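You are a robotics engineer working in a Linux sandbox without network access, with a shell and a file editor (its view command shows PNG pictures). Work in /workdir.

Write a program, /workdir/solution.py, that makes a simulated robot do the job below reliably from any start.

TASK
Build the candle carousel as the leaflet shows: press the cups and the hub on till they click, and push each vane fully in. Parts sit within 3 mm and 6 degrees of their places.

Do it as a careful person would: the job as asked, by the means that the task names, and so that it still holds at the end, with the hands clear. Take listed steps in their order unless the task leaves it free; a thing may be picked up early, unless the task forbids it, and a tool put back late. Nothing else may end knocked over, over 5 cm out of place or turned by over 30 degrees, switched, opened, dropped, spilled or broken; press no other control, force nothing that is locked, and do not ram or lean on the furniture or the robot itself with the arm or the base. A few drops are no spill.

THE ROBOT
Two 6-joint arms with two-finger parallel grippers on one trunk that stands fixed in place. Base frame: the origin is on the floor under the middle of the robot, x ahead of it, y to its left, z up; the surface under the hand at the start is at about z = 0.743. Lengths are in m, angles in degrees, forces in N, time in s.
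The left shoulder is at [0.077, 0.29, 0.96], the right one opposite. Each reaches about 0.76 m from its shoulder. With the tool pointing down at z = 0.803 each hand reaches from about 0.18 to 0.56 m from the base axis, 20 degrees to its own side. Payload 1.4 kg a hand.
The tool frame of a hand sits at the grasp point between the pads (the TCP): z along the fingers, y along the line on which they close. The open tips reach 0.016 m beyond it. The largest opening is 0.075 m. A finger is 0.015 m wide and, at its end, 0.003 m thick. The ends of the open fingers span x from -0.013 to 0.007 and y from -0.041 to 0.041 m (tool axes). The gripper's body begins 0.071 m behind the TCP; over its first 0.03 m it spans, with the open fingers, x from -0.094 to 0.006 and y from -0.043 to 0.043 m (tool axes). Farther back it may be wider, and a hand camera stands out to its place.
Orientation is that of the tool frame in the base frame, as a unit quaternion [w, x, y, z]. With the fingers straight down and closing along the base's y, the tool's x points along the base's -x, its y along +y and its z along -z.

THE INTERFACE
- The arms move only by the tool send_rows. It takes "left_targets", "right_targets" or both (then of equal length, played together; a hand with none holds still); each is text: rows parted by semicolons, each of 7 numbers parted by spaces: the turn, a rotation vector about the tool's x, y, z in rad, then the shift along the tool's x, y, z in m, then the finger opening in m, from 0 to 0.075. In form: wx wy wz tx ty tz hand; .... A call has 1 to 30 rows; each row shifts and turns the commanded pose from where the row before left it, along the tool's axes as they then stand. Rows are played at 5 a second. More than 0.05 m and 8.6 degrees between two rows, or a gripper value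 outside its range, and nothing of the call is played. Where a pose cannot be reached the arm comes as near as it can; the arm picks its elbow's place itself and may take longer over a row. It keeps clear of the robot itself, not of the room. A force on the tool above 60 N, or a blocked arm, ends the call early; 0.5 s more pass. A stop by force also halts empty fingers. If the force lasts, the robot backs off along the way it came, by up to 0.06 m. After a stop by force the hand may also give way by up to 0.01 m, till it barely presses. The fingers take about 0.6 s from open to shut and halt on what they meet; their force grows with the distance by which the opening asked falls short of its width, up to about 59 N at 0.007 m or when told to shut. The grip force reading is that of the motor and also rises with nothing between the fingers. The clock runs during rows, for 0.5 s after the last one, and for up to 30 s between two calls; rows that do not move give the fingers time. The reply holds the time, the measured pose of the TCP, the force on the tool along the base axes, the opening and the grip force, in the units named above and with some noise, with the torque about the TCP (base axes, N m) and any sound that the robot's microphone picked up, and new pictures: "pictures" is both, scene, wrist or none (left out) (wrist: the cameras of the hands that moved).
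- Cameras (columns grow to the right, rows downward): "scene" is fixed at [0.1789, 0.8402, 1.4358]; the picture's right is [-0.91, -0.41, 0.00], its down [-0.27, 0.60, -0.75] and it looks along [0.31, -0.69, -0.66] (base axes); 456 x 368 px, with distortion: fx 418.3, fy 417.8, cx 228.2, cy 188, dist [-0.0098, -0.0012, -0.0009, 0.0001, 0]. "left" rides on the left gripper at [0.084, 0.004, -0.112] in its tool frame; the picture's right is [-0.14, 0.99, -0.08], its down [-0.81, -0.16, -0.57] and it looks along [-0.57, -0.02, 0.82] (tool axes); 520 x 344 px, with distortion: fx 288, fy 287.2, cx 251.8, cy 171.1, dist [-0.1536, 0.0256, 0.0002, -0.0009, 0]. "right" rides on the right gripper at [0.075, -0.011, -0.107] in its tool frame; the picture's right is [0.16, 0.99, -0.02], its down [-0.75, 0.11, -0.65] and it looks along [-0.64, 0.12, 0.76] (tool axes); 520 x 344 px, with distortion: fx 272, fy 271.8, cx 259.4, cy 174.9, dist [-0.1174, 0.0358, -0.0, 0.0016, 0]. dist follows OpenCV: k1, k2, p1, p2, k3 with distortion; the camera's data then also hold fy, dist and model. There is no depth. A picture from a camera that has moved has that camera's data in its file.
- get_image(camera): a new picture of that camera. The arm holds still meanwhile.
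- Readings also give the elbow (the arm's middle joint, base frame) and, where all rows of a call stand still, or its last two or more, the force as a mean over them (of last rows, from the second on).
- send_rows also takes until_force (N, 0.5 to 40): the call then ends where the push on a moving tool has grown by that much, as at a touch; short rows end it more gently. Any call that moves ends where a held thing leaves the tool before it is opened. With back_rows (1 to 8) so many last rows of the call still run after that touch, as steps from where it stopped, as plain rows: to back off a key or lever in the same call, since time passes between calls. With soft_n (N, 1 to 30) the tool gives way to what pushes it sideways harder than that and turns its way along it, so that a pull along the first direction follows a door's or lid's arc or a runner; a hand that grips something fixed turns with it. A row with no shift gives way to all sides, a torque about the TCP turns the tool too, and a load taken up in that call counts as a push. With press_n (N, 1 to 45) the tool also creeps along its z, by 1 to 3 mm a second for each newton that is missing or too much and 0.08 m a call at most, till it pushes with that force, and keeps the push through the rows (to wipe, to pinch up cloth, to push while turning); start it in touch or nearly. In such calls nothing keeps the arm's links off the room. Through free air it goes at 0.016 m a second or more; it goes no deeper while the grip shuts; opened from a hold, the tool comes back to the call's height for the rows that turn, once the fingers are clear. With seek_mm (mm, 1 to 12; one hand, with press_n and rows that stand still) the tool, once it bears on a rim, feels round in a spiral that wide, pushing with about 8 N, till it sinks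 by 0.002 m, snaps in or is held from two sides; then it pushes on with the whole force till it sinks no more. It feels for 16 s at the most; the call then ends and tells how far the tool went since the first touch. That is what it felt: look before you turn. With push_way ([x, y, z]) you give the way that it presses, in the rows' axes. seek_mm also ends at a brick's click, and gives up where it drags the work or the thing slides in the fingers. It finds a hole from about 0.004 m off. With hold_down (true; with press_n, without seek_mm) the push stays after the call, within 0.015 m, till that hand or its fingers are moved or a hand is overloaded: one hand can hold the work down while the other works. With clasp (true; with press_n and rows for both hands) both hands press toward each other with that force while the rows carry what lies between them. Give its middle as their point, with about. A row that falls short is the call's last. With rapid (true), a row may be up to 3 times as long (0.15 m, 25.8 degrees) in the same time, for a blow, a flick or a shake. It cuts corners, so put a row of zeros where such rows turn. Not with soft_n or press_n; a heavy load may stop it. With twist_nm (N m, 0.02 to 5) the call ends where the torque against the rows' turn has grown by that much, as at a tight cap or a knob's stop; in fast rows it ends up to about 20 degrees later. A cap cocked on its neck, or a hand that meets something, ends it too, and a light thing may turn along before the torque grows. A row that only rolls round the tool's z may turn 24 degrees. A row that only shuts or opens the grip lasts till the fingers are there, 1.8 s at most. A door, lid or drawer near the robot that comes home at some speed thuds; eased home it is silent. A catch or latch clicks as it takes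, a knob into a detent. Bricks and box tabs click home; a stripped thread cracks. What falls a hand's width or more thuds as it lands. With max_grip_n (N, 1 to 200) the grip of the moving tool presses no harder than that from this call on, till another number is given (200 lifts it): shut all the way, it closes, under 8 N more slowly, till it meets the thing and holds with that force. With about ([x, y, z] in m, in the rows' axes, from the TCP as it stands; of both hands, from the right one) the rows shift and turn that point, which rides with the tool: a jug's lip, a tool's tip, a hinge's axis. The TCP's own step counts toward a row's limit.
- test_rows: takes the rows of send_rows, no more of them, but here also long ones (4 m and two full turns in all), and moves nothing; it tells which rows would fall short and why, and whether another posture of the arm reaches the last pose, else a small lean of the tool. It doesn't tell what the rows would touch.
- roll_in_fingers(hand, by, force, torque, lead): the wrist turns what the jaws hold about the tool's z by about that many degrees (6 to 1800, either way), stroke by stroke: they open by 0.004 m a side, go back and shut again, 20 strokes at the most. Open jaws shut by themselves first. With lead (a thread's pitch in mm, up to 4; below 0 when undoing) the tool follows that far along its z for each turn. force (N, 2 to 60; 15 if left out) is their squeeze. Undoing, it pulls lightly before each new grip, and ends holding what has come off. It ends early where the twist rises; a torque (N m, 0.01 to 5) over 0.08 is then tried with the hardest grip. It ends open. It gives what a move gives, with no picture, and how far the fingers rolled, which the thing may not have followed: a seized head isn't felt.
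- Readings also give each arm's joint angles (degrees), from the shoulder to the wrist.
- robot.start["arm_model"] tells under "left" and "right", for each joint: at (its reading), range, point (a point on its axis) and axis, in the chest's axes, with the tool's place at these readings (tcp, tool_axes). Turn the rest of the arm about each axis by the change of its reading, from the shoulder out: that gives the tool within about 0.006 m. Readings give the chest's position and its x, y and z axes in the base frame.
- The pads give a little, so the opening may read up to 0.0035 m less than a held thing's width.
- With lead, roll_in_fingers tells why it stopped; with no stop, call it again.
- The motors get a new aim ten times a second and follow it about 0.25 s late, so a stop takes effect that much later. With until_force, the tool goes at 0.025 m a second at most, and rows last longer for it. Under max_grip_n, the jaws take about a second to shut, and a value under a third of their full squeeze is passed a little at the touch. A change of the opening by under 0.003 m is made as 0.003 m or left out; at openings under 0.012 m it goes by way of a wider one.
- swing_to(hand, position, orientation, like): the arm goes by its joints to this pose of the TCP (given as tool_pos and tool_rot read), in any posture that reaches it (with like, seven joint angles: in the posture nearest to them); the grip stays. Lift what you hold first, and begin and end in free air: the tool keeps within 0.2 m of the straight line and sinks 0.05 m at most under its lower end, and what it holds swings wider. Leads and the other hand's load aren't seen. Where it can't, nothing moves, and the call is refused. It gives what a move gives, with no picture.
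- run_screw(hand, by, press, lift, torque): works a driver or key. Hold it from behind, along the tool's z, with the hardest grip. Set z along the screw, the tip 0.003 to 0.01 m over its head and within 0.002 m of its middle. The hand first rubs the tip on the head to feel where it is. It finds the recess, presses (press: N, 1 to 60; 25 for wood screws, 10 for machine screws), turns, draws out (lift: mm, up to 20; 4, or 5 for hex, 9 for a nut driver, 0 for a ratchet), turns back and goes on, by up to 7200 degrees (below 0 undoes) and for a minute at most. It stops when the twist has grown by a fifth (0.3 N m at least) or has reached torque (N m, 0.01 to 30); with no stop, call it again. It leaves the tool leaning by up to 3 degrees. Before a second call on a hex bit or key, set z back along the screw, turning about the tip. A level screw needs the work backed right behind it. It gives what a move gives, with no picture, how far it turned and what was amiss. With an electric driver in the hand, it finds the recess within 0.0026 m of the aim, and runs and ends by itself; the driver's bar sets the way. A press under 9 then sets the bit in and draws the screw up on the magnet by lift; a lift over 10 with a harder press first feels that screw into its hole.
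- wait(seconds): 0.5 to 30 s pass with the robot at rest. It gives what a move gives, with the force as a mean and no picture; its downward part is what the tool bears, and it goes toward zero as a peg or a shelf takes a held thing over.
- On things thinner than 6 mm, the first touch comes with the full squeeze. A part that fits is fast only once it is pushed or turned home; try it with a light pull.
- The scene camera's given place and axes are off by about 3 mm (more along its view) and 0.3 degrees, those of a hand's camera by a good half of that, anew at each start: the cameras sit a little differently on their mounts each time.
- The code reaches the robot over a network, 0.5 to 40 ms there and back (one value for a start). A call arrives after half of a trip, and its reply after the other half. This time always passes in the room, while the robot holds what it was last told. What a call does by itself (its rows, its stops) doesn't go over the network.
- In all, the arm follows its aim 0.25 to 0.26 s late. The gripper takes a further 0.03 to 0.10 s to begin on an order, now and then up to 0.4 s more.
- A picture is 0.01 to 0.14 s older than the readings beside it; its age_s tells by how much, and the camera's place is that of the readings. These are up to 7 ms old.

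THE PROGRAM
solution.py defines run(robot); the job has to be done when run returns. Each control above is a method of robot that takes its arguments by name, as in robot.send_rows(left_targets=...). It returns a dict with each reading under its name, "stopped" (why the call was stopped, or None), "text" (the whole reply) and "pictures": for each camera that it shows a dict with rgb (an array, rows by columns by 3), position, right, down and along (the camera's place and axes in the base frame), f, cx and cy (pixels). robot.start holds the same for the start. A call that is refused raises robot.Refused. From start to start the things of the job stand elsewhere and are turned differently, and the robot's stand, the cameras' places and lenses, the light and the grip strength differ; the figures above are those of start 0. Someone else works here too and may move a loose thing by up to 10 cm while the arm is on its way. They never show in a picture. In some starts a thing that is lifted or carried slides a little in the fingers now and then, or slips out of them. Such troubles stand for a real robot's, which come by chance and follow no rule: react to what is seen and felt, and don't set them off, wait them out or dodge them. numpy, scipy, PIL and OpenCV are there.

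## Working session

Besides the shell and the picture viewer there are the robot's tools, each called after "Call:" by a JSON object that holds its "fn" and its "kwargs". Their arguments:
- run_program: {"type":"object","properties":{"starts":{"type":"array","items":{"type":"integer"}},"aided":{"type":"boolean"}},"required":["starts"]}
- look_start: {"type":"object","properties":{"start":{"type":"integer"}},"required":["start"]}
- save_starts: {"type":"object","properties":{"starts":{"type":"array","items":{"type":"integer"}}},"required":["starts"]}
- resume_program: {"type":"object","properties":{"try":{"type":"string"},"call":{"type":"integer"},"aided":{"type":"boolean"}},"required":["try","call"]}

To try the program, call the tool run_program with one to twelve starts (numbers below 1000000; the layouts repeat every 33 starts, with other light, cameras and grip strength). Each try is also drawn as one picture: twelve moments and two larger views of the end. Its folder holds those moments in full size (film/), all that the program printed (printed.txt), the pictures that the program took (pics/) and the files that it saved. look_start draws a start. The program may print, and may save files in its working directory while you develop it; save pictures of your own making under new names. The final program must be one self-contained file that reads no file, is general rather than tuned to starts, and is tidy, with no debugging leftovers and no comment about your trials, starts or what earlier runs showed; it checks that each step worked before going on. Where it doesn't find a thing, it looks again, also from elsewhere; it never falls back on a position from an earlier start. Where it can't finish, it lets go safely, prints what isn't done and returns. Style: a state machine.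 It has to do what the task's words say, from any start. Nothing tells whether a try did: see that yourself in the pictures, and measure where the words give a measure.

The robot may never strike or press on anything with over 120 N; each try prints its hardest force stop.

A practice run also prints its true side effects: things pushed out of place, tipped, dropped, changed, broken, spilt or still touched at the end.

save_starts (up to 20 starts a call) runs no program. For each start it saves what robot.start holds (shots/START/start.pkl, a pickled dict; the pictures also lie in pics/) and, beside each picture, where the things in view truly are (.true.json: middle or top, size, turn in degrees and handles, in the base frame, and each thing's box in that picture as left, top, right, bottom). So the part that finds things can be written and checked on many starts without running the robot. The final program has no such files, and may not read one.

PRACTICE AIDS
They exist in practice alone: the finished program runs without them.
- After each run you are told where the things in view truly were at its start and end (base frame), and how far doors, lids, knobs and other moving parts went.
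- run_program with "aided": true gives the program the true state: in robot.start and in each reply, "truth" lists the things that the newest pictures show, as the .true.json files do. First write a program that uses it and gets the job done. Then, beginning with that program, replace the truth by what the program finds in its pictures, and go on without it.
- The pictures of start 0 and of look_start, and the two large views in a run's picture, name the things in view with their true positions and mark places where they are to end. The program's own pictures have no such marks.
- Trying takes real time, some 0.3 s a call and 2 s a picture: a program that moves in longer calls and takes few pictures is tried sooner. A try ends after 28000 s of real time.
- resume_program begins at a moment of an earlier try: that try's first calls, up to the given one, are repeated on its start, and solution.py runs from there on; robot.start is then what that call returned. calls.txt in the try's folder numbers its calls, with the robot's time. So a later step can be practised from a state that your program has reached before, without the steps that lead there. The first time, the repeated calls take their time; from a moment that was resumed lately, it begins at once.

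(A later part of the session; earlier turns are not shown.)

```bash
cd /workdir && sed -n 300,352p src/h_jobs.py && sed -n 395,420p src/h_jobs.py && sed -n 120,200p dev/lib.py && grep -n "def outline_of" -A110 src/c_parts.py
```

```text
            pull, farthest = toward * frame[:3, 1], toward * ((last if toward > 0 else first) - carry(inverse(frame), vane.place)[1])
        others = cKDTree(np.concatenate([part.skin()[::3] for part in self.bench.parts if part is not vane]))
        hooks = [(hook, left) for hook, left in hooks_of(vane, pull) if arm.reaches(vane.pose @ hook.tool)]
        for distance in np.arange(0.005, farthest + 0.012, 0.01) if abs(vane.pose[:3, 1] @ pull) > 0.7 else ():
            stroke, again = distance * pull, {}
            for hook, left in hooks:
                end = nudged(left, stroke)
                if (hook.room or 0.02 < distance < 0.06) and others.query(carry(end, SKINS["vane"][::5] * vane.scale))[0].min() > 8 * MM:
                    if hook.room not in again:
                        again[hook.room] = min(REGRIP + 0.5, *(grip.cost for grip in self.pickings(arm, vane, end)))
                    for cost, job in self.slide(vane, nudged(vane.pose, stroke), "rake", [hook], [arm]):
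                        yield cost + 2 * again[hook.room] - 2 * distance, job._replace(goal=(stroke, end))

    def topple(self, fir):
        """Jobs that lay a fir down toward the nearer arm, its top caught between the fingers, so that its waist comes into reach."""
        arm = self.bench.nearest_arms(fir.place)[0]
        stroke = ring(arm.bearing(fir.place), -25 * MM)
        end = pose(fir.place + 2.6 * stroke, EZ * heading(stroke)) @ resting_pose("fir", RESTING_TILTS["fir"][1] * DEG, fir.scale)
        hooks = [Grip(hand_pose(64 * fir.scale * MM * EZ, 0, pitch) @ pose((-7 * MM, 0, -8 * MM)), 0.0, 20.0, room=9 * MM, sink=15 * MM)
                 for pitch in np.arange(58, 75, 2) * DEG]
        for cost, job in self.slide(fir, nudged(fir.pose, stroke - 12 * MM * EZ), "rake", hooks, [arm]):
            yield cost, job._replace(goal=(stroke, end))

    def touches(self, vanes):
        """The ways to push one of the vanes in with one hand, or two of them against each other with both hands, with costs."""
        singles = []
        for arm in self.bench.arms:
            space = self.bench.space(arm, (), True).load(0)
            for vane in vanes:
                tools, costs, stroke = prods_of(vane, self.bench.looseness(vane))
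                costs = costs + self.whim * self.bench.random.random(len(costs)) + NEVER * ~arm.reaches(pose(stroke) @ tools)
                cost, number = easiest(space, tools, costs, 0 * EZ)
                singles += [(cost, Prod(arm, vane, tools[number], stroke))] if cost < NEVER else []
        return [(cost, [prod]) for cost, prod in singles] + [
            (cost + more + 0.5 * one.vane.seat.outward @ two.vane.seat.outward + 4 * self.whim, [one, two])
            for (cost, one), (more, two) in itertools.combinations(singles, 2)
            if one.arm is not two.arm and one.vane.seat.outward @ two.vane.seat.outward < 0 and clear_of_each_other([one, two])]

    def prod(self, vanes):
        """The job that pushes these vanes home, or else one that turns them into better reach."""
        hub, least, best = vanes[0].seat.base, np.inf, None
        start, risk = hub.pose, REGRIP + 30 * (max(map(creep_of, hub.riders())) > 9 * MM)
        for angle in np.array([0, 15, -15, 30, -30, 60, -60, 90]) * DEG:
            effort = bool(angle) * risk + abs(angle)
            if effort + 1.5 * len(vanes) < least:
                hub.pose = start @ turn(EZ, angle)
                cost, touches = fewest_touches(vanes, self.touches(vanes), self.bench.looseness)
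                hub.pose = start
                if touches and effort + cost < least:
                    job = cheapest(self.spin(hub, angle)) if angle else Job("prod", None, hub, None, touches)
                    least, best = (effort + cost, job) if job else (least, best)
        return best


    def next_job(self, kind):
        bench, foot = self.bench, self.bench.foot
        if self.site is None:
            self.site = self.choose_site()
        if bench.loose("spindle") and length(self.site - foot.place[:2]) > 15 * MM:
            lane = np.linspace(foot.place[:2], self.site, 12)
            blocking = [part for part in bench.loose("cup", "candle", "spindle", "fir", "hub") if self.obstructs(part, lane)]
            moves = [option for part in blocking for option in self.shift(part)]
            # On its way the foot is turned, so that a gap between the candles will face the nearer arm.
            toward = min((shoulder(side)[:2] - self.site for side in SIDES), key=length)
            angle = wrap(heading(toward) - heading(foot.pose[:3, 0]) - 45 * DEG, 90 * DEG)
            goal = nudged(foot.pose, [*(self.site - foot.place[:2]), 0], EZ * angle)
            job = cheapest(moves if blocking else self.slide(foot, goal))
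            if job:
                return job
        self.site = foot.place[:2]
        groups = [bench.loose(kind)]
        if kind == "vane":
            # The row beside the carousel goes first, before fitted vanes hang over it.
            gaps = [abs((vane.middle() - foot.place) @ bench.rails[0][:3, 0]) for vane in groups[0]]
            groups.insert(0, [vane for vane, gap in zip(groups[0], gaps) if gap < min(gaps) + 0.06])
        plans = (plan for parts in groups for cost, plan in sorted(self.options(kind, parts), key=lambda option: option[0]) if cost < NEVER)
        return next(filter(None, (plan() for plan in plans)), None)
    try: return fit(*a, **k), made
    finally: copy.copy = old
def state_bench(run, call):
    S = pickle.load(open(f'/workdir/runs/{run}/state_{call}.pkl', 'rb')); B = Bench(FakeRobot(int(run.split('start')[1]) % 33))
    m = {}; f = open(f'/workdir/runs/{run}/views.pkl', 'rb')
    while len(m) < 2: d = pickle.load(f); m[d['side']] = d
    for A in B.arms: A.calibration.adopt(S['cals'][A.side]); A.lens = carry(inverse(m[A.side]['read_tool']), m[A.side]['read_camera'][:3, 3])
    B.parts = parts_of(S['parts']); B.foot = B.all('foot')[0]; B.unseen_height = 0.0
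    for k in ('clutter', 'table', 'scale', 'borders', 'rails'): setattr(B, k, S[k])
    P = Planner(B); P.site = S['site']; return B, P
def top(B,out='a',S=900):
    im=np.full((int(.75*S),int(1.4*S),3),255,np.uint8); px=lambda p:np.c_[(.7-p[:,1])*S,(.85-p[:,0])*S].astype(int)
    for q in px(B.clutter): cv2.circle(im,tuple(q),1,(150,150,150),-1)
    for p in sorted(B.parts,key=lambda p:p.place[2]):
        for q in px(p.skin()[::3]): cv2.circle(im,tuple(q),1,(0,0,255) if not p.seat and p.kind!='foot' else {'foot':(60,60,90),'candle':(0,0,150),'fir':(0,130,0)}.get(p.kind,(60,170,220)),-1)
    for s in SIDES:
        for r in (.525,.6): cv2.circle(im,tuple(px(shoulder(s)[None])[0]),int(r*S),(255,0,0))
    g=grid((.1,-.7),(.85,.7),.004)
    for q in px(g[abs(B.inside(g))<.002]): cv2.circle(im,tuple(q),1,(0,160,0),-1)
    return im
205:def outline_of(part, view, others=(), spacing=3.0):
206-    """The visible points of the part's outlines: places, pixels, outward normals and piece numbers."""
207-    found = [(np.zeros((0, 3)), np.zeros((0, 3)), np.zeros(0, int))]
208-    for number, piece in enumerate(SHAPES[part.kind]):
209-        corners = part.point(piece.corners)
210-        local = (corners - view.eye) @ view.camera[:3, :3]
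211-        away = piece.facing is not None and unit(view.eye - corners.mean(0)) @ part.pose[:3, :3] @ piece.facing < 0.15
212-        corners, local = corners[local[:, 2] > 0.02], local[local[:, 2] > 0.02]
213-        if away or not piece.weight or len(corners) < 3:
214-            continue
215-        flat = local[:, :2] / local[:, 2:] * view.focal
216-        loop = cv2.convexHull(flat.astype(np.float32), returnPoints=False).ravel()
217-        loop = np.r_[loop, loop[0]]
218-        run = np.r_[0, np.cumsum(np.minimum(length(np.diff(flat[loop], axis=0)), 400))]
219-        count = int(np.clip(run[-1] / spacing, 10, 150))
220-        marks = np.interp((np.arange(count) + 0.5) / count * run[-1], run, np.arange(len(loop)))
221-        edge = np.minimum(marks.astype(int), len(loop) - 2)
222-        along = corners[loop[edge + 1]] - corners[loop[edge]]
223-        found.append((corners[loop[edge]] + (marks - edge)[:, None] * along, unit(along), np.full(count, number)))
224-    points, along, numbers = (np.concatenate(column) for column in zip(*found))
225-    pixels = view.project(points)
226-    seen = sample(view.free, pixels) > 4
227-    if part.kind == "vane":
228-        seen &= abs(carry(inverse(part.pose), points)[:, 0] / part.scale - BLADE[0][0] * MM) > 0.01 * MM
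229-    for other in {part, *others}:
230-        seen[seen] = ~other.hides(points[seen], view.eye)
231-    normals = unit(view.project(points + along * 0.1 * MM) - pixels)[:, ::-1] * (1, -1)
232-    return points[seen], pixels[seen], normals[seen], numbers[seen]
233-
234-
235-def edge_profiles(part, view, pixels, normals, numbers, reach):
236-    """How much like the part's edge the picture is at each half pixel along each normal, from 0 to 1."""
237-    steps = np.arange(-2 * reach - 4, 2 * reach + 5) / 2
238-    line = pixels[:, None] + normals[:, None] * steps[:, None]
239-    aside = (normals[:, ::-1] * (0.6, -0.6))[:, None]
240-    one, two = sample(view.colour, line + aside), sample(view.colour, line - aside)
241-    colour = (one + two) / 2
242-    gain = colour / (colour.mean(1, keepdims=True) + 1)
243-    light = colour * gain / 2
244-    slope = length(light[:, 5:-3] - light[:, 3:-5]) - 0.5 * length((one - two) * gain)[:, 4:-4]
245-    slope = np.maximum(slope, 0) * (sample(view.free, line[:, 4:-4]) > 3)
246-    for number, piece in enumerate(SHAPES[part.kind]):
247-        if piece.cue:
248-            cue = piece.cue(colour[numbers == number])
249-            slope[numbers == number] *= np.clip((cue[:, :-8] - cue[:, 8:]) / 0.08, 0.05, 1)
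250-    return slope / (slope + 8)
251-
252-
253-def freedoms(shift, tilt=(0, 0, 0), growth=0.0, axes=np.eye(3)):
254-    """The ways in which a pose is in doubt (mm and degrees along the axes), as columns."""
255-    doubt = np.diag(np.r_[np.multiply(shift, MM), np.multiply(tilt, DEG), growth])
256-    doubt[:6] = np.kron(np.eye(2), axes) @ doubt[:6]
257-    return doubt[:, doubt.any(0)]
258-
259-
260-def best_shift(profiles, rates, weights, reach):
261-    """A search for the change of pose that brings most of an outline onto edges."""
262-    random = np.random.default_rng(0)
263-    centres, rows = np.zeros((1, rates.shape[1])), np.arange(len(profiles))
264-    for spread, blur in ((1.3, 3.0), (0.5, 2.0), (0.2, 1.5), (0.08, 1.0)):
265-        soft = np.pad(ndimage.gaussian_filter1d(profiles, blur, axis=1) - profiles.mean(1, keepdims=True), ((0, 0), (1, 1)))
266-        tries = np.r_[centres, centres[random.integers(len(centres), size=400)] + spread * random.standard_normal((400, rates.shape[1]))]
267-        index = np.clip(np.round(2 * (tries @ rates.T + reach)).astype(int) + 1, 0, soft.shape[1] - 1)
268-        merit = soft[rows, index] @ weights / weights.sum() - 0.002 * (tries ** 2).sum(1)
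269-        centres = tries[np.argsort(-merit)[:8]]
270-    return centres[0]
271-
272-
273-def fit(doubts, views, others=(), slack=0.7 * MM):
274-    """Move the parts, each within its freedoms, till their outlines lie on the pictures' edges.
275-
276-    Each camera may be off by slack. Fitted cups count with the foot. For each part, gives the share of its outline that found an edge.
277-    """
278-    if not views:
279-        return [0.0] * len(doubts)
280-    parts, starts = list(doubts), np.cumsum([0] + [ways.shape[1] for ways in doubts.values()])
281-    state = np.zeros(starts[-1] + 6 * len(views))
282-    origins = [(part.pose, part.scale, part.middle()) for part in parts]
283-    cameras, views = [view.camera for view in views], [copy.copy(view) for view in views]
284-    members = [(i, part, member) for i, part in enumerate(parts) for member in part.family() if member is part or member.kind == "cup"]
285-    for stage in range(3):
286-        rates, lines, weights, owners = [], [], [], []
287-        for (i, part, member), (j, view) in itertools.product(members, enumerate(views)):
288-            points, pixels, normals, numbers = outline_of(member, view, [*parts, *others])
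289-            pull = ((view.project(points[:, None] + np.eye(3) * 1e-5) - pixels[:, None]) * normals[:, None]).sum(2) / 1e-5
290-            rate = np.zeros((len(points), len(state)))
291-            twist = np.c_[pull, np.cross(points - part.middle(), pull), ((points - part.place) * pull).sum(1)]
292-            rate[:, starts[i]:starts[i + 1]] = twist @ doubts[part]
293-            rate[:, starts[-1] + 6 * j:starts[-1] + 6 * j + 6] = -slack * np.c_[pull, 3 * np.cross(points - view.eye, pull)]
294-            rates.append(rate)
295-            lines.append((member, view, pixels, normals, numbers))
296-            weights.append(np.array([piece.weight for piece in SHAPES[member.kind]])[numbers])
297-            owners.append(np.full(len(points), i))
298-        rates, weights, owners = (np.concatenate(column) for column in (rates, weights, owners))
299-        if len(rates) < 8:
300-            return [0.0] * len(parts)
301-        reach = 4 if stage else int(np.clip(3 * np.percentile(length(rates), 90), 4, 45))
302-        profiles = np.concatenate([edge_profiles(*line, reach) for line in lines])
303-        steps, rows, change = np.arange(-2 * reach, 2 * reach + 1) / 2, np.arange(len(rates)), np.zeros(len(state))
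304-        for i in range(len(parts) if stage == 0 else 0):
305-            mine = np.flatnonzero(owners == i)
306-            mine, columns = mine[::len(mine) // 700 + 1], slice(starts[i], starts[i + 1])
307-            if len(mine) >= 8:
308-                change[columns] = best_shift(profiles[mine], rates[mine, columns], weights[mine], reach)
309-        peaks = profiles * (profiles >= ndimage.maximum_filter1d(profiles, 3, axis=1))
310-        for width in ((2.5, 2.0, 1.5), (2.0, 1.5, 1.2), (1.2, 1.0))[stage]:
311-            now = rates @ change
312-            best = (peaks ** 2 * np.exp(-0.5 * ((steps - now[:, None]) / width) ** 2))[:, 1:-1].argmax(1) + 1
313-            before, here, after = (profiles[rows, best + k] for k in (-1, 0, 1))
314-            edge = steps[best] + np.clip(0.25 * (after - before) / np.maximum(2 * here - before - after, 1e-6), -0.25, 0.25)
315-            match = np.clip(2.5 * peaks[rows, best] - 0.3, 0, 1) / (1 + ((edge - now) / width) ** 4)
```

```bash
cd /workdir && cat src/d_arm.py && cat dev/hook.py | head -120
```

```text
# ---------------------------------------------------------------------------
# Driving the arms. Poses are true ones; only an arm's aim and read_tool are in the motors' terms.
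# ---------------------------------------------------------------------------

STIFFNESS = np.array([80, 80, 80, 10, 10, 10])
FRICTION_LAG = np.array([0.15, 0.31, 0.16, 0.16, 0.19, 0.16]) * DEG
GIVE = 0.22 * MM
WIDE_OPEN = 0.075
FULL_SQUEEZE, TAPER_SQUEEZE, LIGHT_SQUEEZE = 200, 15, 5
PINCH = np.array([3, 0, 14]) * MM
HAND_PIECES = [Piece(corners / MM) for corners in (FINGER_TIP, FINGER_ROOT, PALM)]
ROOT_SKIN = HAND_PIECES[1].skin(9 * MM)
FINGER_SKIN = np.r_[FINGER_TIP, HAND_PIECES[0].skin(5 * MM), ROOT_SKIN]
LINK_BALLS = [(6, np.mgrid[-86:0:12, -36:37:12, -79:-78].reshape(3, -1).T * MM, 14),
              (6, np.linspace((-44, 0, -105), (-44, 0, -190), 6) * MM, 32), (6, [(-0.08, 0, -0.1)], 20),
              (6, np.array([(78.5, -6, -120), (78.5, 6, -120)]) * MM, 18), (6, np.linspace((-15, 0, -125), (78, 0, -122), 10) * MM, 12),
              (3, np.linspace((74, 0, 45), (74, 0, 80), 3) * MM, 40), (3, np.linspace((0, 0, 0), (50, 0, 50), 3) * MM, 40),
              (2, np.linspace((0, 0, 45), (245, 0, 60), 9) * MM, 40), (1, np.linspace((0, 0, 90), (0, 0, 270), 7) * MM, 40)]


def hand_hides(tool, width, points, eye):
    points, eye = carry(inverse(tool), points), carry(inverse(tool), eye)
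    hidden = HAND_PIECES[2].hides(points, eye)
    for piece, way in itertools.product(HAND_PIECES[:2], (1, -1)):
        hidden |= piece.hides(points * (1, way, 1) - EY * width / 2, eye * (1, way, 1) - EY * width / 2)
    return hidden


def line(start, goal, step):
    count = int(max(length(goal[:3, 3] - start[:3, 3]), 0.15 * length(rotvec_of(goal @ inverse(start)))) / step) + 1
    return np.array([between(start, goal, k / count) for k in range(count + 1)])


def strokes(size, count, turning):
    """Shifts to and fro in the xy plane, which turn by an angle each row and grow to this size."""
    steps = np.arange(count)
    return ring(turning * steps, np.interp(steps, (0, count - 5, count - 1), (0.25, 1, 0)) * size * np.sin(0.8 * steps))


class Setback(Exception):
    """A step did not work; the scene has to be looked at anew."""


class Arm:
    def __init__(self, robot, side, arms):
        self.robot, self.side, self.arms = robot, side, arms
        self.calibration = Calibration(side)
        self.angles, self.play, self.trim = None, np.zeros(6), np.zeros(6)
        self._note(robot.start)
        self.aim, self.adrift, self.opening = self.read_tool, True, WIDE_OPEN
        self.held, self.hold, self.claims = None, None, []
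        self.sounds, self.pushing = "", 0.0
        picture = robot.start["pictures"][side]
        self.lens = carry(inverse(self.read_tool), picture["position"])

    @property
    def other(self):
        return next(arm for arm in self.arms if arm is not self)

    @property
    def tool(self):
        return self.calibration.correction(self.angles, self.play) @ self.read_tool

    @property
    def posture(self):
        return self.calibration.posture(self.tool)[0]

    def bearing(self, place):
        return heading(place - shoulder(self.side))

    def reaches(self, poses, margin=2 * DEG):
        return self.calibration.posture(np.asarray(poses))[1] > margin

    def balls(self, width):
        """Balls that cover the arm: the link, centre and radius of each."""
        groups = [(6, (FINGER_SKIN + EY * width / 2) * (1, way, 1), 0.5) for way in (1, -1)] + LINK_BALLS
        return [np.concatenate(column) for column in zip(*[
            (np.full(len(centres), link), centres, np.full(len(centres), radius * MM)) for link, centres, radius in groups])]

    def balls_at(self, posture):
        links, centres, radii = self.balls(self.width)
        frames = self.calibration.frames(posture)[links]
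        return np.einsum("nij,nj->ni", frames[:, :3, :3], centres) + frames[:, :3, 3], radii

    def hides(self, points, eye):
        if length(carry(self.tool, self.lens) - eye) < 0.02:
            return np.zeros(len(points), bool)
        return hand_hides(self.tool, self.width, points, eye)

    def _note(self, reply):
        w, x, y, z = reply[self.side + "_tool_rot"]
        self.read_tool = pose(reply[self.side + "_tool_pos"], Rotation.from_quat([x, y, z, w]).as_rotvec())
        before, self.angles = self.angles, posture_for(self.side, self.read_tool)[0]
        if before is not None:
            self.play = np.clip(self.play + (self.angles - before) / (0.135 * DEG), -1, 1)
        self.width = reply[self.side + "_gripper_width"]
        self.force = np.array(reply.get(self.side + "_mean force", reply[self.side + "_contact_force"]))

    def _call(self, name, **arguments):
        try:
            reply = getattr(self.robot, name)(**arguments)
        except self.robot.Refused as refusal:
            self.adrift = self.other.adrift = True
            raise Setback(f"{name} was refused: {refusal}") from refusal
        for arm in self.arms:
            arm._note(reply)
            if arm.held:
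                arm.held.pose = arm.tool @ arm.hold
        self.sounds += " ".join(str(value) for key, value in reply.items() if key == "heard")
        return reply

    def relax(self):
        """Aim at the place where the tool is. This makes the aim known again after a stop, unless the robot refuses it."""
        self.aim = self.read_tool
        x, y, z, w = Rotation.from_matrix(self.aim[:3, :3]).as_quat()
        with contextlib.suppress(Setback):
            self._call("swing_to", hand=self.side, position=self.aim[:3, 3].tolist(), orientation=[w, x, y, z])
            self.adrift = False

    def _rows(self, postures):
        if self.adrift:
            self.relax()
        rows = []
        for goal in tool_at(self.side, postures):
            start, step = self.aim, inverse(self.aim) @ goal
            count = int(max(length(step[:3, 3]) / 0.048, length(rotvec_of(step)) / (8.3 * DEG))) + 1
            for k in range(count):
                step = inverse(self.aim) @ between(start, goal, (k + 1) / count)
                row = np.r_[rotvec_of(step), step[:3, 3], self.opening].round(4)
                self.aim = self.aim @ pose(row[3:6], row[:3])
                rows.append(" ".join(f"{value:.4f}" for value in row))
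        return rows

    def drive(self, *postures, **options):
        """Play a list of motor postures, one a row. A second list is played by the other arm meanwhile."""
        self.pushing = 0.0
        rows = {arm.side: arm._rows(each) for arm, each in zip((self, self.other), postures)}
        for first in range(0, len(rows[self.side]), 30):
            reply = self._call("send_rows", **{side + "_targets": "; ".join(rows[side][first:first + 30]) for side in rows}, **options)
            trouble = reply["stopped"] or next((key for key in reply if "out of reach" in key), None)
            if trouble:
                self.adrift = self.other.adrift = True
                raise Setback(trouble)

    def stay(self, rows, **options):
        if self.adrift:
            self.relax()
        self.drive([posture_for(self.side, self.aim)[0]] * rows, **options)

    def leads(self, postures, force=np.zeros(3)):
        """Motor postures for true ones; each joint is led by what its friction and a push with this force take."""
        ways = np.clip(np.diff(postures, axis=0, prepend=[self.posture]) / (0.18 * DEG), -1, 1)
        motors = [self.calibration.motor_angles(posture, way) for posture, way in zip(postures, ways)]
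        return motors + FRICTION_LAG * ways + self.trim + self.bend(postures, force)

    def follow(self, postures, force=np.zeros(3)):
        self.drive(self.leads(postures, force))

    def glide(self, goal, step=12 * MM):
        """Move the tool on a straight line."""
        self.follow(self.calibration.posture(line(self.tool, goal, step)[1:])[0])

    def settle(self, goal, within=1.0 * MM, tries=7):
        """Bring the fingertips, or the end of what they hold, to the goal more closely than friction lets one move do.

        Tells how far from it they stay.
        """
        point = self.hold[:3, 3] if self.held else PINCH
        for attempt in range(tries):
            self.glide(goal)
            miss = length(carry(self.tool, point) - carry(goal, point))
            if miss < within + 0.15 * MM * attempt:
                break
            self.trim = np.clip(self.trim + 0.3 * (self.calibration.posture(goal)[0] - self.posture), -DEG, DEG)
        return miss

    def bend(self, posture, force=-EZ):
        """How far beyond their places the joints must aim for the fingertips to push with this force."""
        frames = link_frames(self.side, posture)
        levers = (frames[..., 6:, :, :] @ pose(PINCH))[..., :3, 3] - frames[..., :6, :3, 3]
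        return np.cross(joint_axes(frames), levers) @ force / STIFFNESS

    def rub(self, at, force, shifts):
        """Keep up a light push while the tool is drawn aside by one shift a row."""
        self.follow(self.calibration.posture(pose(shifts) @ at)[0], force)

    def lasting_push(self, posture):
        """The force with which the arm can go on pushing down without counting as blocked."""
        ahead = inverse(tool_at(self.side, posture)) @ tool_at(self.side, posture + 35 * self.bend(posture))
        angle = Rotation.from_matrix(ahead[..., :3, :3]).magnitude()
        return 35 / np.maximum(length(ahead[..., :3, 3]) / 0.195, angle / (37 * DEG))

    def push(self, at, forces, rocking=0.0):
        """Push down with one force a row, while a torque of the given size circles to work the part in."""
        posture = self.calibration.posture(at)[0]
        torques = ring(0.8 * np.arange(len(forces)), rocking) @ joint_axes(link_frames(self.side, posture)).T
        self.drive(self.calibration.motor_angles(posture, self.play) + np.outer(forces, self.bend(posture)) + torques / STIFFNESS)
        self.pushing = forces[-1]

    def ease(self):
        """Take the load off the tool without moving it."""
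        for _ in range(2):
            self.drive([self.angles] * 2)

    def fingers(self, opening):
        """Open the fingers, and lift the limit on their squeeze, under which they would shut slowly."""
        self.opening = float(np.clip(opening, 0, WIDE_OPEN))
        self.stay(3)
        self.stay(1, max_grip_n=FULL_SQUEEZE)

    def shut(self, squeeze, rows=8):
        self.opening = 0.0
        self.stay(rows, max_grip_n=squeeze)

    def spread(self):
        """Empty fingers open wide with the next move, out of the camera's way."""
        self.opening = self.opening if self.held else WIDE_OPEN

    def look(self):
        self.stay(1)
        return View(self.robot.get_image(camera=self.side)["pictures"][self.side], self)


import pickle, time, sys, traceback
np.set_printoptions(precision=1, suppress=True, linewidth=200)
OUT = open('dev.txt', 'w'); VF = open('views.pkl', 'wb'); NOW = dict(t=0, calls=0, views=0)
def say(*a): _print(*a, file=OUT, flush=True)
_print = print
def print(*a): _print(*a); say('##', *a)
def snapshot(B): return [(p.kind, p.pose, p.scale, p.seat and (B.parts.index(p.seat.base), p.seat.base.seats.index(p.seat))) for p in B.parts]
def vanes(T):
    T = T.get('things') if isinstance(T, dict) else T
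    if not T: return
    at = lambda t: np.array(t['centre']) * 1000
    c = [at(t) for t in T if 'hub' in t['name']] or [at(t) for t in T if 'spindle' in t['name']]; V = [at(t) - c[0] for t in T if c and 'vane' in t['name'] and at(t)[2] > 900 and length((at(t) - c[0])[:2]) < 85]
    if len(V) >= 4:
        for _ in range(3):
            V = np.array(V); h = np.arctan2(V[:, 1], V[:, 0]); r = length(V[:, :2]); e = wrap(h - h[0], 60 * DEG)
            V = V - [*np.linalg.lstsq(np.c_[-np.sin(h), np.cos(h), r], e * r, rcond=None)[0][:2], 0]
        V = list(V)
    if V: say('      true vanes t%.0f' % NOW['t'], 'hub' * any('hub' in t['name'] for t in T), *['%.0f:%.1f' % (heading(v) / DEG, length(v[:2]) - 65.6 * NOW['B'].bench.scale) for v in sorted(V, key=heading)])
def look(self):
    self.stay(1); r = self.robot.get_image(camera=self.side); v = View(r['pictures'][self.side], self); v.truth = r.get('truth'); v.number = NOW['views']; NOW['views'] += 1; NOW['calls'] += 1
    d = {k: x for k, x in v.__dict__.items() if k not in ('colour', 'free', 'calibration', 'rgb')}; d['side'] = self.side; d['parts'] = snapshot(NOW['B'].bench)
    d['other'] = (self.other.tool, self.other.width); pickle.dump(d, VF); VF.flush(); return v
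Arm.look = look
_call = Arm._call
def call(self, name, **a):
    r = _call(self, name, **a); NOW['t'] = r['time_s']; NOW['calls'] += 1
    odd = {k: v for k, v in r.items() if k not in self.robot.start and 'mean' not in k and 'allow' not in k and k not in ('truth', 'stops so far')}
    if odd: say('   !!', r['time_s'], odd)
    return r
Arm._call = call
_fit = fit
def fit(doubts, views, *a, **k):
    who = sys._getframe(1).f_code.co_name; before = [p.pose for p in doubts]; s = _fit(doubts, views, *a, **k)
    if who in ('confirm', 'measure', 'sight', 'check_hold', 'roll_call') or (who == 'likeness' and s[0] < 0.36 and sys._getframe(3).f_code.co_name in ('confirm', 'look')) or (who == 'find_standing' and NOW['views'] > 28):
        say('      fit', who, [v.number for v in views], *['%s %.2f %s %s' % (p.kind, x, (p.pose - b)[:3, 3] * 1000, rotvec_of(p.pose @ inverse(b)) / DEG) for p, b, x in zip(doubts, before, s)])
    return s
_push = Arm.push
def push(self, at, forces, rocking=0.0):
    _push(self, at, forces, rocking); say('      push %.0f %.1f left %.1f' % (max(forces), rocking, NOW['B'].way_left() * 1000), self.force)
Arm.push = push
_follow_turn = follow_turn
def follow_turn(part, views, others):
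    b = part.pose; _follow_turn(part, views, others)
    if part.seats: say('      turn', part.kind, '%.1f' % (rotvec_of(part.pose @ inverse(b))[2] / DEG))
def wrap_state(name):
    f = getattr(Builder, name)
    def g(self):
        NOW['B'] = self; B = self.bench
        if name == 'choose':
            pickle.dump(dict(parts=snapshot(B), cals={a.side: a.calibration.values for a in B.arms}, site=self.planner.site, **{k: getattr(B, k) for k in ('clutter', 'table', 'scale', 'borders', 'rails')}), open('state_%d.pkl' % NOW['calls'], 'wb'))
        n = f(self); x = ''
        if name == 'choose' and n == self.prod: x = 'PRODS ' + ' '.join('+'.join('%s%.0f' % (p.arm.side[0], heading(p.vane.seat.outward) / DEG) for p in t) for t in self.job.goal)
        elif name == 'choose' and n == self.approach:
            j = self.job; T = j.part.pose @ j.grip.tool; G = j.goal.pose if j.manner == 'carry' else T if j.manner == 'prod' else j.goal[1] if j.manner == 'rake' else j.goal
            x = 'JOB %s %s %s %s -> %s%s pitch %.0f cost %.1f' % (j.manner, j.arm.side, j.part.kind, j.part.place * 1000, G[:3, 3] * 1000, ' turn %.0f' % (rotvec_of(G @ inverse(j.part.pose))[2] / DEG) if j.manner in ('slide', 'twirl') else '', np.arccos(np.clip(-T[2, 2], -1, 1)) / DEG, j.grip.cost)
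        elif name == 'grasp': x = 'width %.1f of %.1f' % (self.arm.width * 1000, self.job.grip.width * 1000)
        elif name == 'approach': x = 'miss %s' % ((inverse(self.part.pose @ self.job.grip.tool) @ self.arm.tool)[:3, 3] * 1000)
        elif name == 'audit': x = str(np.array([p.seat.way_left(p) for p in B.all('vane') if p.seat]) * 1000) + str(np.array([heading(p.seat.outward) for p in B.all('vane') if p.seat]) / DEG)
        elif name in ('search', 'survey'): x = 'parts %d' % len(B.parts)
        elif name == 'carry': D = self.arm.hold @ self.job.grip.tool; x = 'hold %s %s' % ((carry(D, PINCH) - PINCH) * 1000, rotvec_of(D) / DEG)
        elif name in ('sight', 'align', 'insert', 'press', 'slide_in', 'lower'): x = rel(self)
        say(('' if name == 'choose' else '  ') + name, 't%.0f c%d' % (NOW['t'], NOW['calls']), x); return n
    g.__name__ = name; setattr(Builder, name, g)
def rel(b):
    S = b.seat.pose @ b.spin; D = inverse(S) @ b.part.pose; R = np.eye(3) if b.part.kind == 'vane' else S[:3, :3]
    return 'rel %s %s' % (R @ D[:3, 3] * 1000, R @ rotvec_of(D) / DEG)
_measure = Builder.measure
def measure(self, *a): s = _measure(self, *a); say('    seen', rel(self)); return s
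Builder.measure = measure
_sway, _rub = Builder.sway, Builder.rub
def sway(self): r = rel(self); s = _sway(self); say('    sway %.1f' % (s * 1000), r); return s
def rub(self): r = rel(self); _rub(self); say('    rub', r, rel(self))
Builder.sway, Builder.rub = sway, rub
_audit = Builder.audit
def audit(self):
    if 'truth' in self.bench.arms[0].robot.start: say('   scene'); vanes(self.bench.arms[0].robot.get_image(camera='scene').get('truth')); NOW['calls'] += 1
    return _audit(self)
Builder.audit = audit
for name in 'survey search choose approach grasp slide lift carry set_down sight align insert press slide_in lower roll_call twirl back_out release review inspect recover finish audit rake prod regrip'.split():
    if hasattr(Builder, name): wrap_state(name)
def resume(robot, path):
    S = pickle.load(open('/workdir/runs/' + path, 'rb')); robot.start['pictures'] = {s: robot.get_image(camera=s)['pictures'][s] for s in SIDES}; b = NOW['B'] = Builder(robot); B = b.bench
    for A in B.arms: A.calibration.adopt(S['cals'][A.side]); A.opening = min(A.width, WIDE_OPEN)
    B.parts = [Part(*p[:3]) for p in S['parts']]; b.planner.site = S['site']; b.tours = 1; B.foot = B.all('foot')[0]; B.unseen_height = 0.0
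    for p, q in zip(B.parts, S['parts']):
        if q[3]: p.seat = B.parts[q[3][0]].seats[q[3][1]]; p.seat.part = p
    for k in ('clutter', 'table', 'scale', 'borders', 'rails'): setattr(B, k, S[k])
    survey = b.survey
    def first(): b.survey = survey; return b.choose
    b.survey = first; return b
```

```bash
cd /workdir && grep -nE "audit|PRODS|true vanes|twirl|##" runs/077_start324/dev.txt | tail -75 | cut -c1-200
```

```text
796:  audit t1759 c1307 [6.1 6.  3.5][-156.6  -96.6  -36.6]
835:## A vane is fitted.
838:      true vanes t1824  -157:9.2 -97:5.8 -37:1.7 143:0.0
840:  audit t1858 c1385 [10.7  2.1  6.3  3.5][-156.7  143.3  -96.7  -36.7]
841:choose t1858 c1385 PRODS l-157
844:      true vanes t1879  -174:4.0 -114:4.4 -54:2.2 126:2.0
846:  audit t1908 c1414 [5.3 3.2 5.8 3.2][-173.8  126.2 -113.8  -53.8]
847:choose t1908 c1414 JOB twirl left hub [437.1  76.6 938.2] -> [437.1  76.6 938.2] turn 75 pitch 30 cost 0.0
852:  twirl t1931 c1426 
855:      true vanes t1936  -160:1.2 -100:5.6 -40:4.6 20:2.0
857:  audit t1970 c1449 [7.1 2.7 6.1 3.3][ -99.4 -159.4  -39.4   20.6]
895:## A vane is fitted.
898:      true vanes t2032  -160:1.6 -100:9.8 -40:5.7 20:2.5 140:0.9
900:  audit t2067 c1526 [ 2.7 12.   2.9  7.6  4. ][ 140.5  -99.5 -159.5  -39.5   20.5]
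901:choose t2067 c1526 PRODS r-100
904:      true vanes t2080  -160:1.3 -100:3.7 -40:6.0 20:1.9 140:2.7
906:  audit t2115 c1555 [3.6 5.  3.  7.6 4.9][ 140.6  -99.4 -159.4  -39.4   20.6]
916:choose t2158 c1576 JOB twirl left hub [436.6  77.2 938.4] -> [436.6  77.2 938.4] turn 75 pitch 29 cost 0.0
921:  twirl t2174 c1585 
924:      true vanes t2178  -145:1.8 -85:0.7 -25:5.5 35:7.8 95:3.1
926:  audit t2208 c1608 [3.4 8.  2.8 7.8 3.3][-144.6  -24.6  -84.6   35.4   95.4]
964:## A vane is fitted.
967:      true vanes t2269  -146:1.8 -86:1.3 -27:10.0 34:7.0 94:2.4 154:4.0
969:  audit t2303 c1685 [ 3.3 11.7  2.6  4.7  8.8  3.5][-145.8  -25.8  -85.8  154.2   34.2   94.2]
970:choose t2303 c1685 PRODS r-26
973:      true vanes t2316  -148:3.3 -88:1.1 -28:3.7 32:7.2 92:2.3 152:6.8
975:  audit t2349 c1713 [4.5 5.9 2.9 7.1 8.1 4.6][-147.9  -27.9  -87.9  152.1   32.1   92.1]
976:choose t2349 c1713 PRODS l152
979:      true vanes t2368  -149:4.4 -88:0.8 -29:5.9 31:7.3 91:3.6 151:4.2
981:  audit t2396 c1741 [4.9 8.5 2.8 4.8 9.  4. ][-148.3  -28.3  -88.3  151.7   31.7   91.7]
982:choose t2396 c1741 PRODS r-28
985:      true vanes t2410  -149:3.8 -90:1.8 -29:2.0 31:7.8 91:2.5 151:4.9
987:  audit t2444 c1769 [5.  3.5 2.8 6.3 9.7 4. ][-148.8  -28.8  -88.8  151.2   31.2   91.2]
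988:choose t2444 c1769 PRODS l91+r-89 l31+r-149 l151+r-29
991:      true vanes t2529  -152:2.8 -91:1.5 -32:4.1 28:3.1 89:1.8 149:5.0
993:  audit t2561 c1835 [3.5 6.3 2.8 5.3 4.8 2.9][-151.2  -31.2  -91.2  148.8   28.8   88.8]
994:choose t2561 c1835 PRODS l89+r-91 l29+r-151 l149+r-31
997:      true vanes t2646  -154:1.4 -94:2.2 -34:3.5 26:2.3 86:1.4 146:3.8
999:  audit t2678 c1902 [2.4 5.1 2.7 4.3 3.5 2.6][-153.5  -33.5  -93.5  146.5   26.5   86.5]
1000:choose t2678 c1902 PRODS l87+r-93 l27+r-153 l147+r-33
1003:      true vanes t2760  -155:1.4 -95:1.6 -36:4.1 25:2.8 85:1.3 145:3.8
1005:  audit t2793 c1966 [2.3 6.  2.4 4.8 3.7 2.6][-154.7  -34.7  -94.7  145.3   25.3   85.3]
1006:choose t2793 c1966 PRODS l85+r-95 l25+r-155 l145+r-35
1009:      true vanes t2875  -157:2.2 -97:1.1 -37:3.7 23:2.2 83:1.1 143:3.7
1011:  audit t2907 c2032 [3.2 4.7 2.7 4.8 3.4 3.5][-156.8  -36.8  -96.8  143.2   23.2   83.2]
1012:choose t2907 c2032 PRODS l83+r-97 l23+r-157 l143+r-37
1015:      true vanes t2993  -160:2.0 -99:1.5 -40:3.4 20:2.0 81:1.5 140:3.4
1017:  audit t3026 c2099 [3.1 5.3 2.9 4.8 3.1 2.4][-159.4  -39.4  -99.4  140.6   20.6   80.6]
1018:choose t3026 c2099 PRODS l81+r-99 l21+r-159 l141+r-39
1021:      true vanes t3110  -161:1.8 -101:1.8 -41:3.1 19:2.6 79:1.0 139:3.4
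1023:  audit t3144 c2164 [3.3 5.4 2.8 4.7 3.4 1.9][-160.6  -40.6 -100.6  139.4   19.4   79.4]
1024:choose t3144 c2164 PRODS l79+r-101 l19+r-161 l139+r-41
1027:      true vanes t3234  -165:2.7 -105:2.0 -45:4.4 15:2.2 75:0.7 135:8.1
1029:  audit t3267 c2235 [3.3 5.7 2.5 9.4 3.2 2.4][-164.4  -44.4 -104.4  135.6   15.6   75.6]
1030:choose t3267 c2235 PRODS l136
1033:      true vanes t3285  -165:2.9 -105:1.8 -46:4.6 15:1.7 75:2.2 134:2.2
1036:  audit t3314 c2263 [4.  7.3 2.8 3.2 4.9 2.7][-164.8  -44.8 -104.8  135.2   15.2   75.2]
1037:choose t3314 c2263 PRODS r-45
1040:      true vanes t3328  -165:4.2 -105:1.5 -45:3.9 15:2.8 75:0.9 135:5.8
1042:  audit t3360 c2292 [4.9 5.3 2.6 7.1 4.8 3. ][-164.3  -44.3 -104.3  135.7   15.7   75.7]
1043:choose t3360 c2292 PRODS l136
1046:      true vanes t3378  -165:3.4 -105:1.8 -45:6.5 15:4.4 75:1.9 135:3.9
1048:  audit t3408 c2320 [5.5 9.2 3.  5.3 6.  2.9][-164.5  -44.5 -104.5  135.5   15.5   75.5]
1049:choose t3408 c2320 PRODS r-44
1052:      true vanes t3420  -165:4.1 -105:2.4 -45:3.7 15:3.9 75:1.5 135:6.7
1054:  audit t3453 c2348 [5.6 5.2 2.8 7.8 5.6 3.1][-164.4  -44.4 -104.4  135.6   15.6   75.6]
1055:choose t3453 c2348 PRODS l136
1058:      true vanes t3472  -165:4.9 -105:2.0 -46:6.3 15:3.9 75:1.9 134:3.4
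1061:  audit t3500 c2376 [5.9 8.6 3.2 4.9 6.5 3.1][-164.9  -45.  -104.9  135.    15.1   75.1]
1062:choose t3500 c2376 PRODS r-45
1065:      true vanes t3515  -165:4.7 -105:1.8 -45:3.5 15:4.1 75:2.1 135:5.5
1068:  audit t3548 c2406 [6.  5.  3.1 7.6 5.7 3.1][-164.6  -44.6 -104.6  135.4   15.4   75.4]
1069:choose t3548 c2406 PRODS l135
1072:      true vanes t3567  -165:3.9 -105:1.9 -46:6.2 15:4.9 75:2.0 134:3.5
1076:## Setback in 'audit': a foot is not where it was
```

```bash
cd /workdir && tail -50 runs/077_start315/dev.txt | cut -c1-200 | head -36; grep -n "def family" -A4 src/c_parts.py; ls runs/077_start324/ | head -80 | tr '\n' ' '
```

```text
choose t1726 c1315 JOB carry left vane [538.7 433.2 764. ] -> [431.5 -61.2 992.5] pitch 0 cost -0.3
      fit confirm [304] vane 0.80 [-0.8  0.1 -0.3] [0.  0.  0.1]
      fit confirm [304, 305] vane 0.80 [-0.5 -1.6 -0.7] [ 0.   0.  -0.2]
      fit confirm [304, 305, 306] vane 0.80 [-0.3 -0.3 -0.2] [0. 0. 0.]
  approach t1750 c1330 miss [-0.5  0.6  5.7]
  grasp t1752 c1331 width 46.2 of 46.4
  lift t1755 c1333 
      fit check_hold [307] vane 0.49 [-1.1  1.9  0.7] [1.4 0.9 0.3]
      fit check_hold [307] vane 0.49 [-1.   2.3  0.6] [1.5 0.7 0.2]
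      fit check_hold [307] vane 0.50 [ -1.2   5.4 -21.5] [-12.3   1.9   0.7]
      fit check_hold [307] vane 0.46 [-0.6  4.3 22.3] [14.7 -0.2 -0.2]
      fit check_hold [307] vane 0.36 [ 2.6  6.6 -4.4] [-2.3  0.5 -1. ]
      fit check_hold [307] vane 0.35 [ 5.1 14.5 20.7] [20.4 -3.8 -1.4]
  carry t1762 c1336 hold [-1.1  1.  -4.3] [-1.1 -1.3 -0.1]
      fit check_hold [308] vane 0.62 [ 0.4 -0.9 -0.8] [-0.8  0.1 -0.6]
      fit check_hold [308] vane 0.62 [ 0.4 -1.1 -0.9] [-0.9  0.1 -0.8]
      fit check_hold [308] vane 0.59 [ 12.6  -6.5 -18.7] [-8.8  7.6 -8.4]
      fit check_hold [308] vane 0.65 [-8.2  7.6 16.3] [ 6.3 -6.2  6.1]
      fit check_hold [308] vane 0.46 [-7.3  0.9 10.6] [-1.1  0.6 -2. ]
      fit check_hold [308] vane 0.40 [-9.6 20.4 29.3] [ 13.1 -11.4  12.2]
      turn hub 124.2
      fit sight [308] hub 0.00 [0. 0. 0.] [ 0. -0.  0.]
## Setback in 'sight': a foot is not where it was
  recover t1766 c1341 
## Setback in 'search': no free way for the left arm
  recover t1774 c1346 
## Setback in 'search': no free way for the left arm
  recover t1781 c1351 
## Setback in 'search': no free way for the left arm
  recover t1787 c1356 
## Setback in 'search': no free way for the left arm
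  recover t1793 c1361 
## Setback in 'search': no free way for the left arm
  recover t1799 c1366 
## Setback in 'search': no free way for the left arm
  recover t1804 c1371 
167:    def family(self):
168-        return [self] + [member for rider in self.riders() for member in rider.family()]
169-
170-    @property
171-    def place(self):
calls.txt dev.txt film film.png pics printed.txt solution.py state_1063.pkl state_1140.pkl state_1159.pkl state_1193.pkl state_122.pkl state_1274.pkl state_1307.pkl state_1385.pkl state_1414.pkl state_1449.pkl state_1526.pkl state_154.pkl state_1555.pkl state_1576.pkl state_1608.pkl state_1685.pkl state_1713.pkl state_1741.pkl state_1769.pkl state_1835.pkl state_1902.pkl state_1966.pkl state_2032.pkl state_2099.pkl state_2164.pkl state_219.pkl state_2235.pkl state_2263.pkl state_2292.pkl state_2320.pkl state_2348.pkl state_2376.pkl state_2406.pkl state_286.pkl state_356.pkl state_388.pkl state_459.pkl state_509.pkl state_561.pkl state_613.pkl state_664.pkl state_729.pkl state_779.pkl state_826.pkl state_846.pkl state_866.pkl state_88.pkl state_928.pkl state_979.pkl views.pkl 
```

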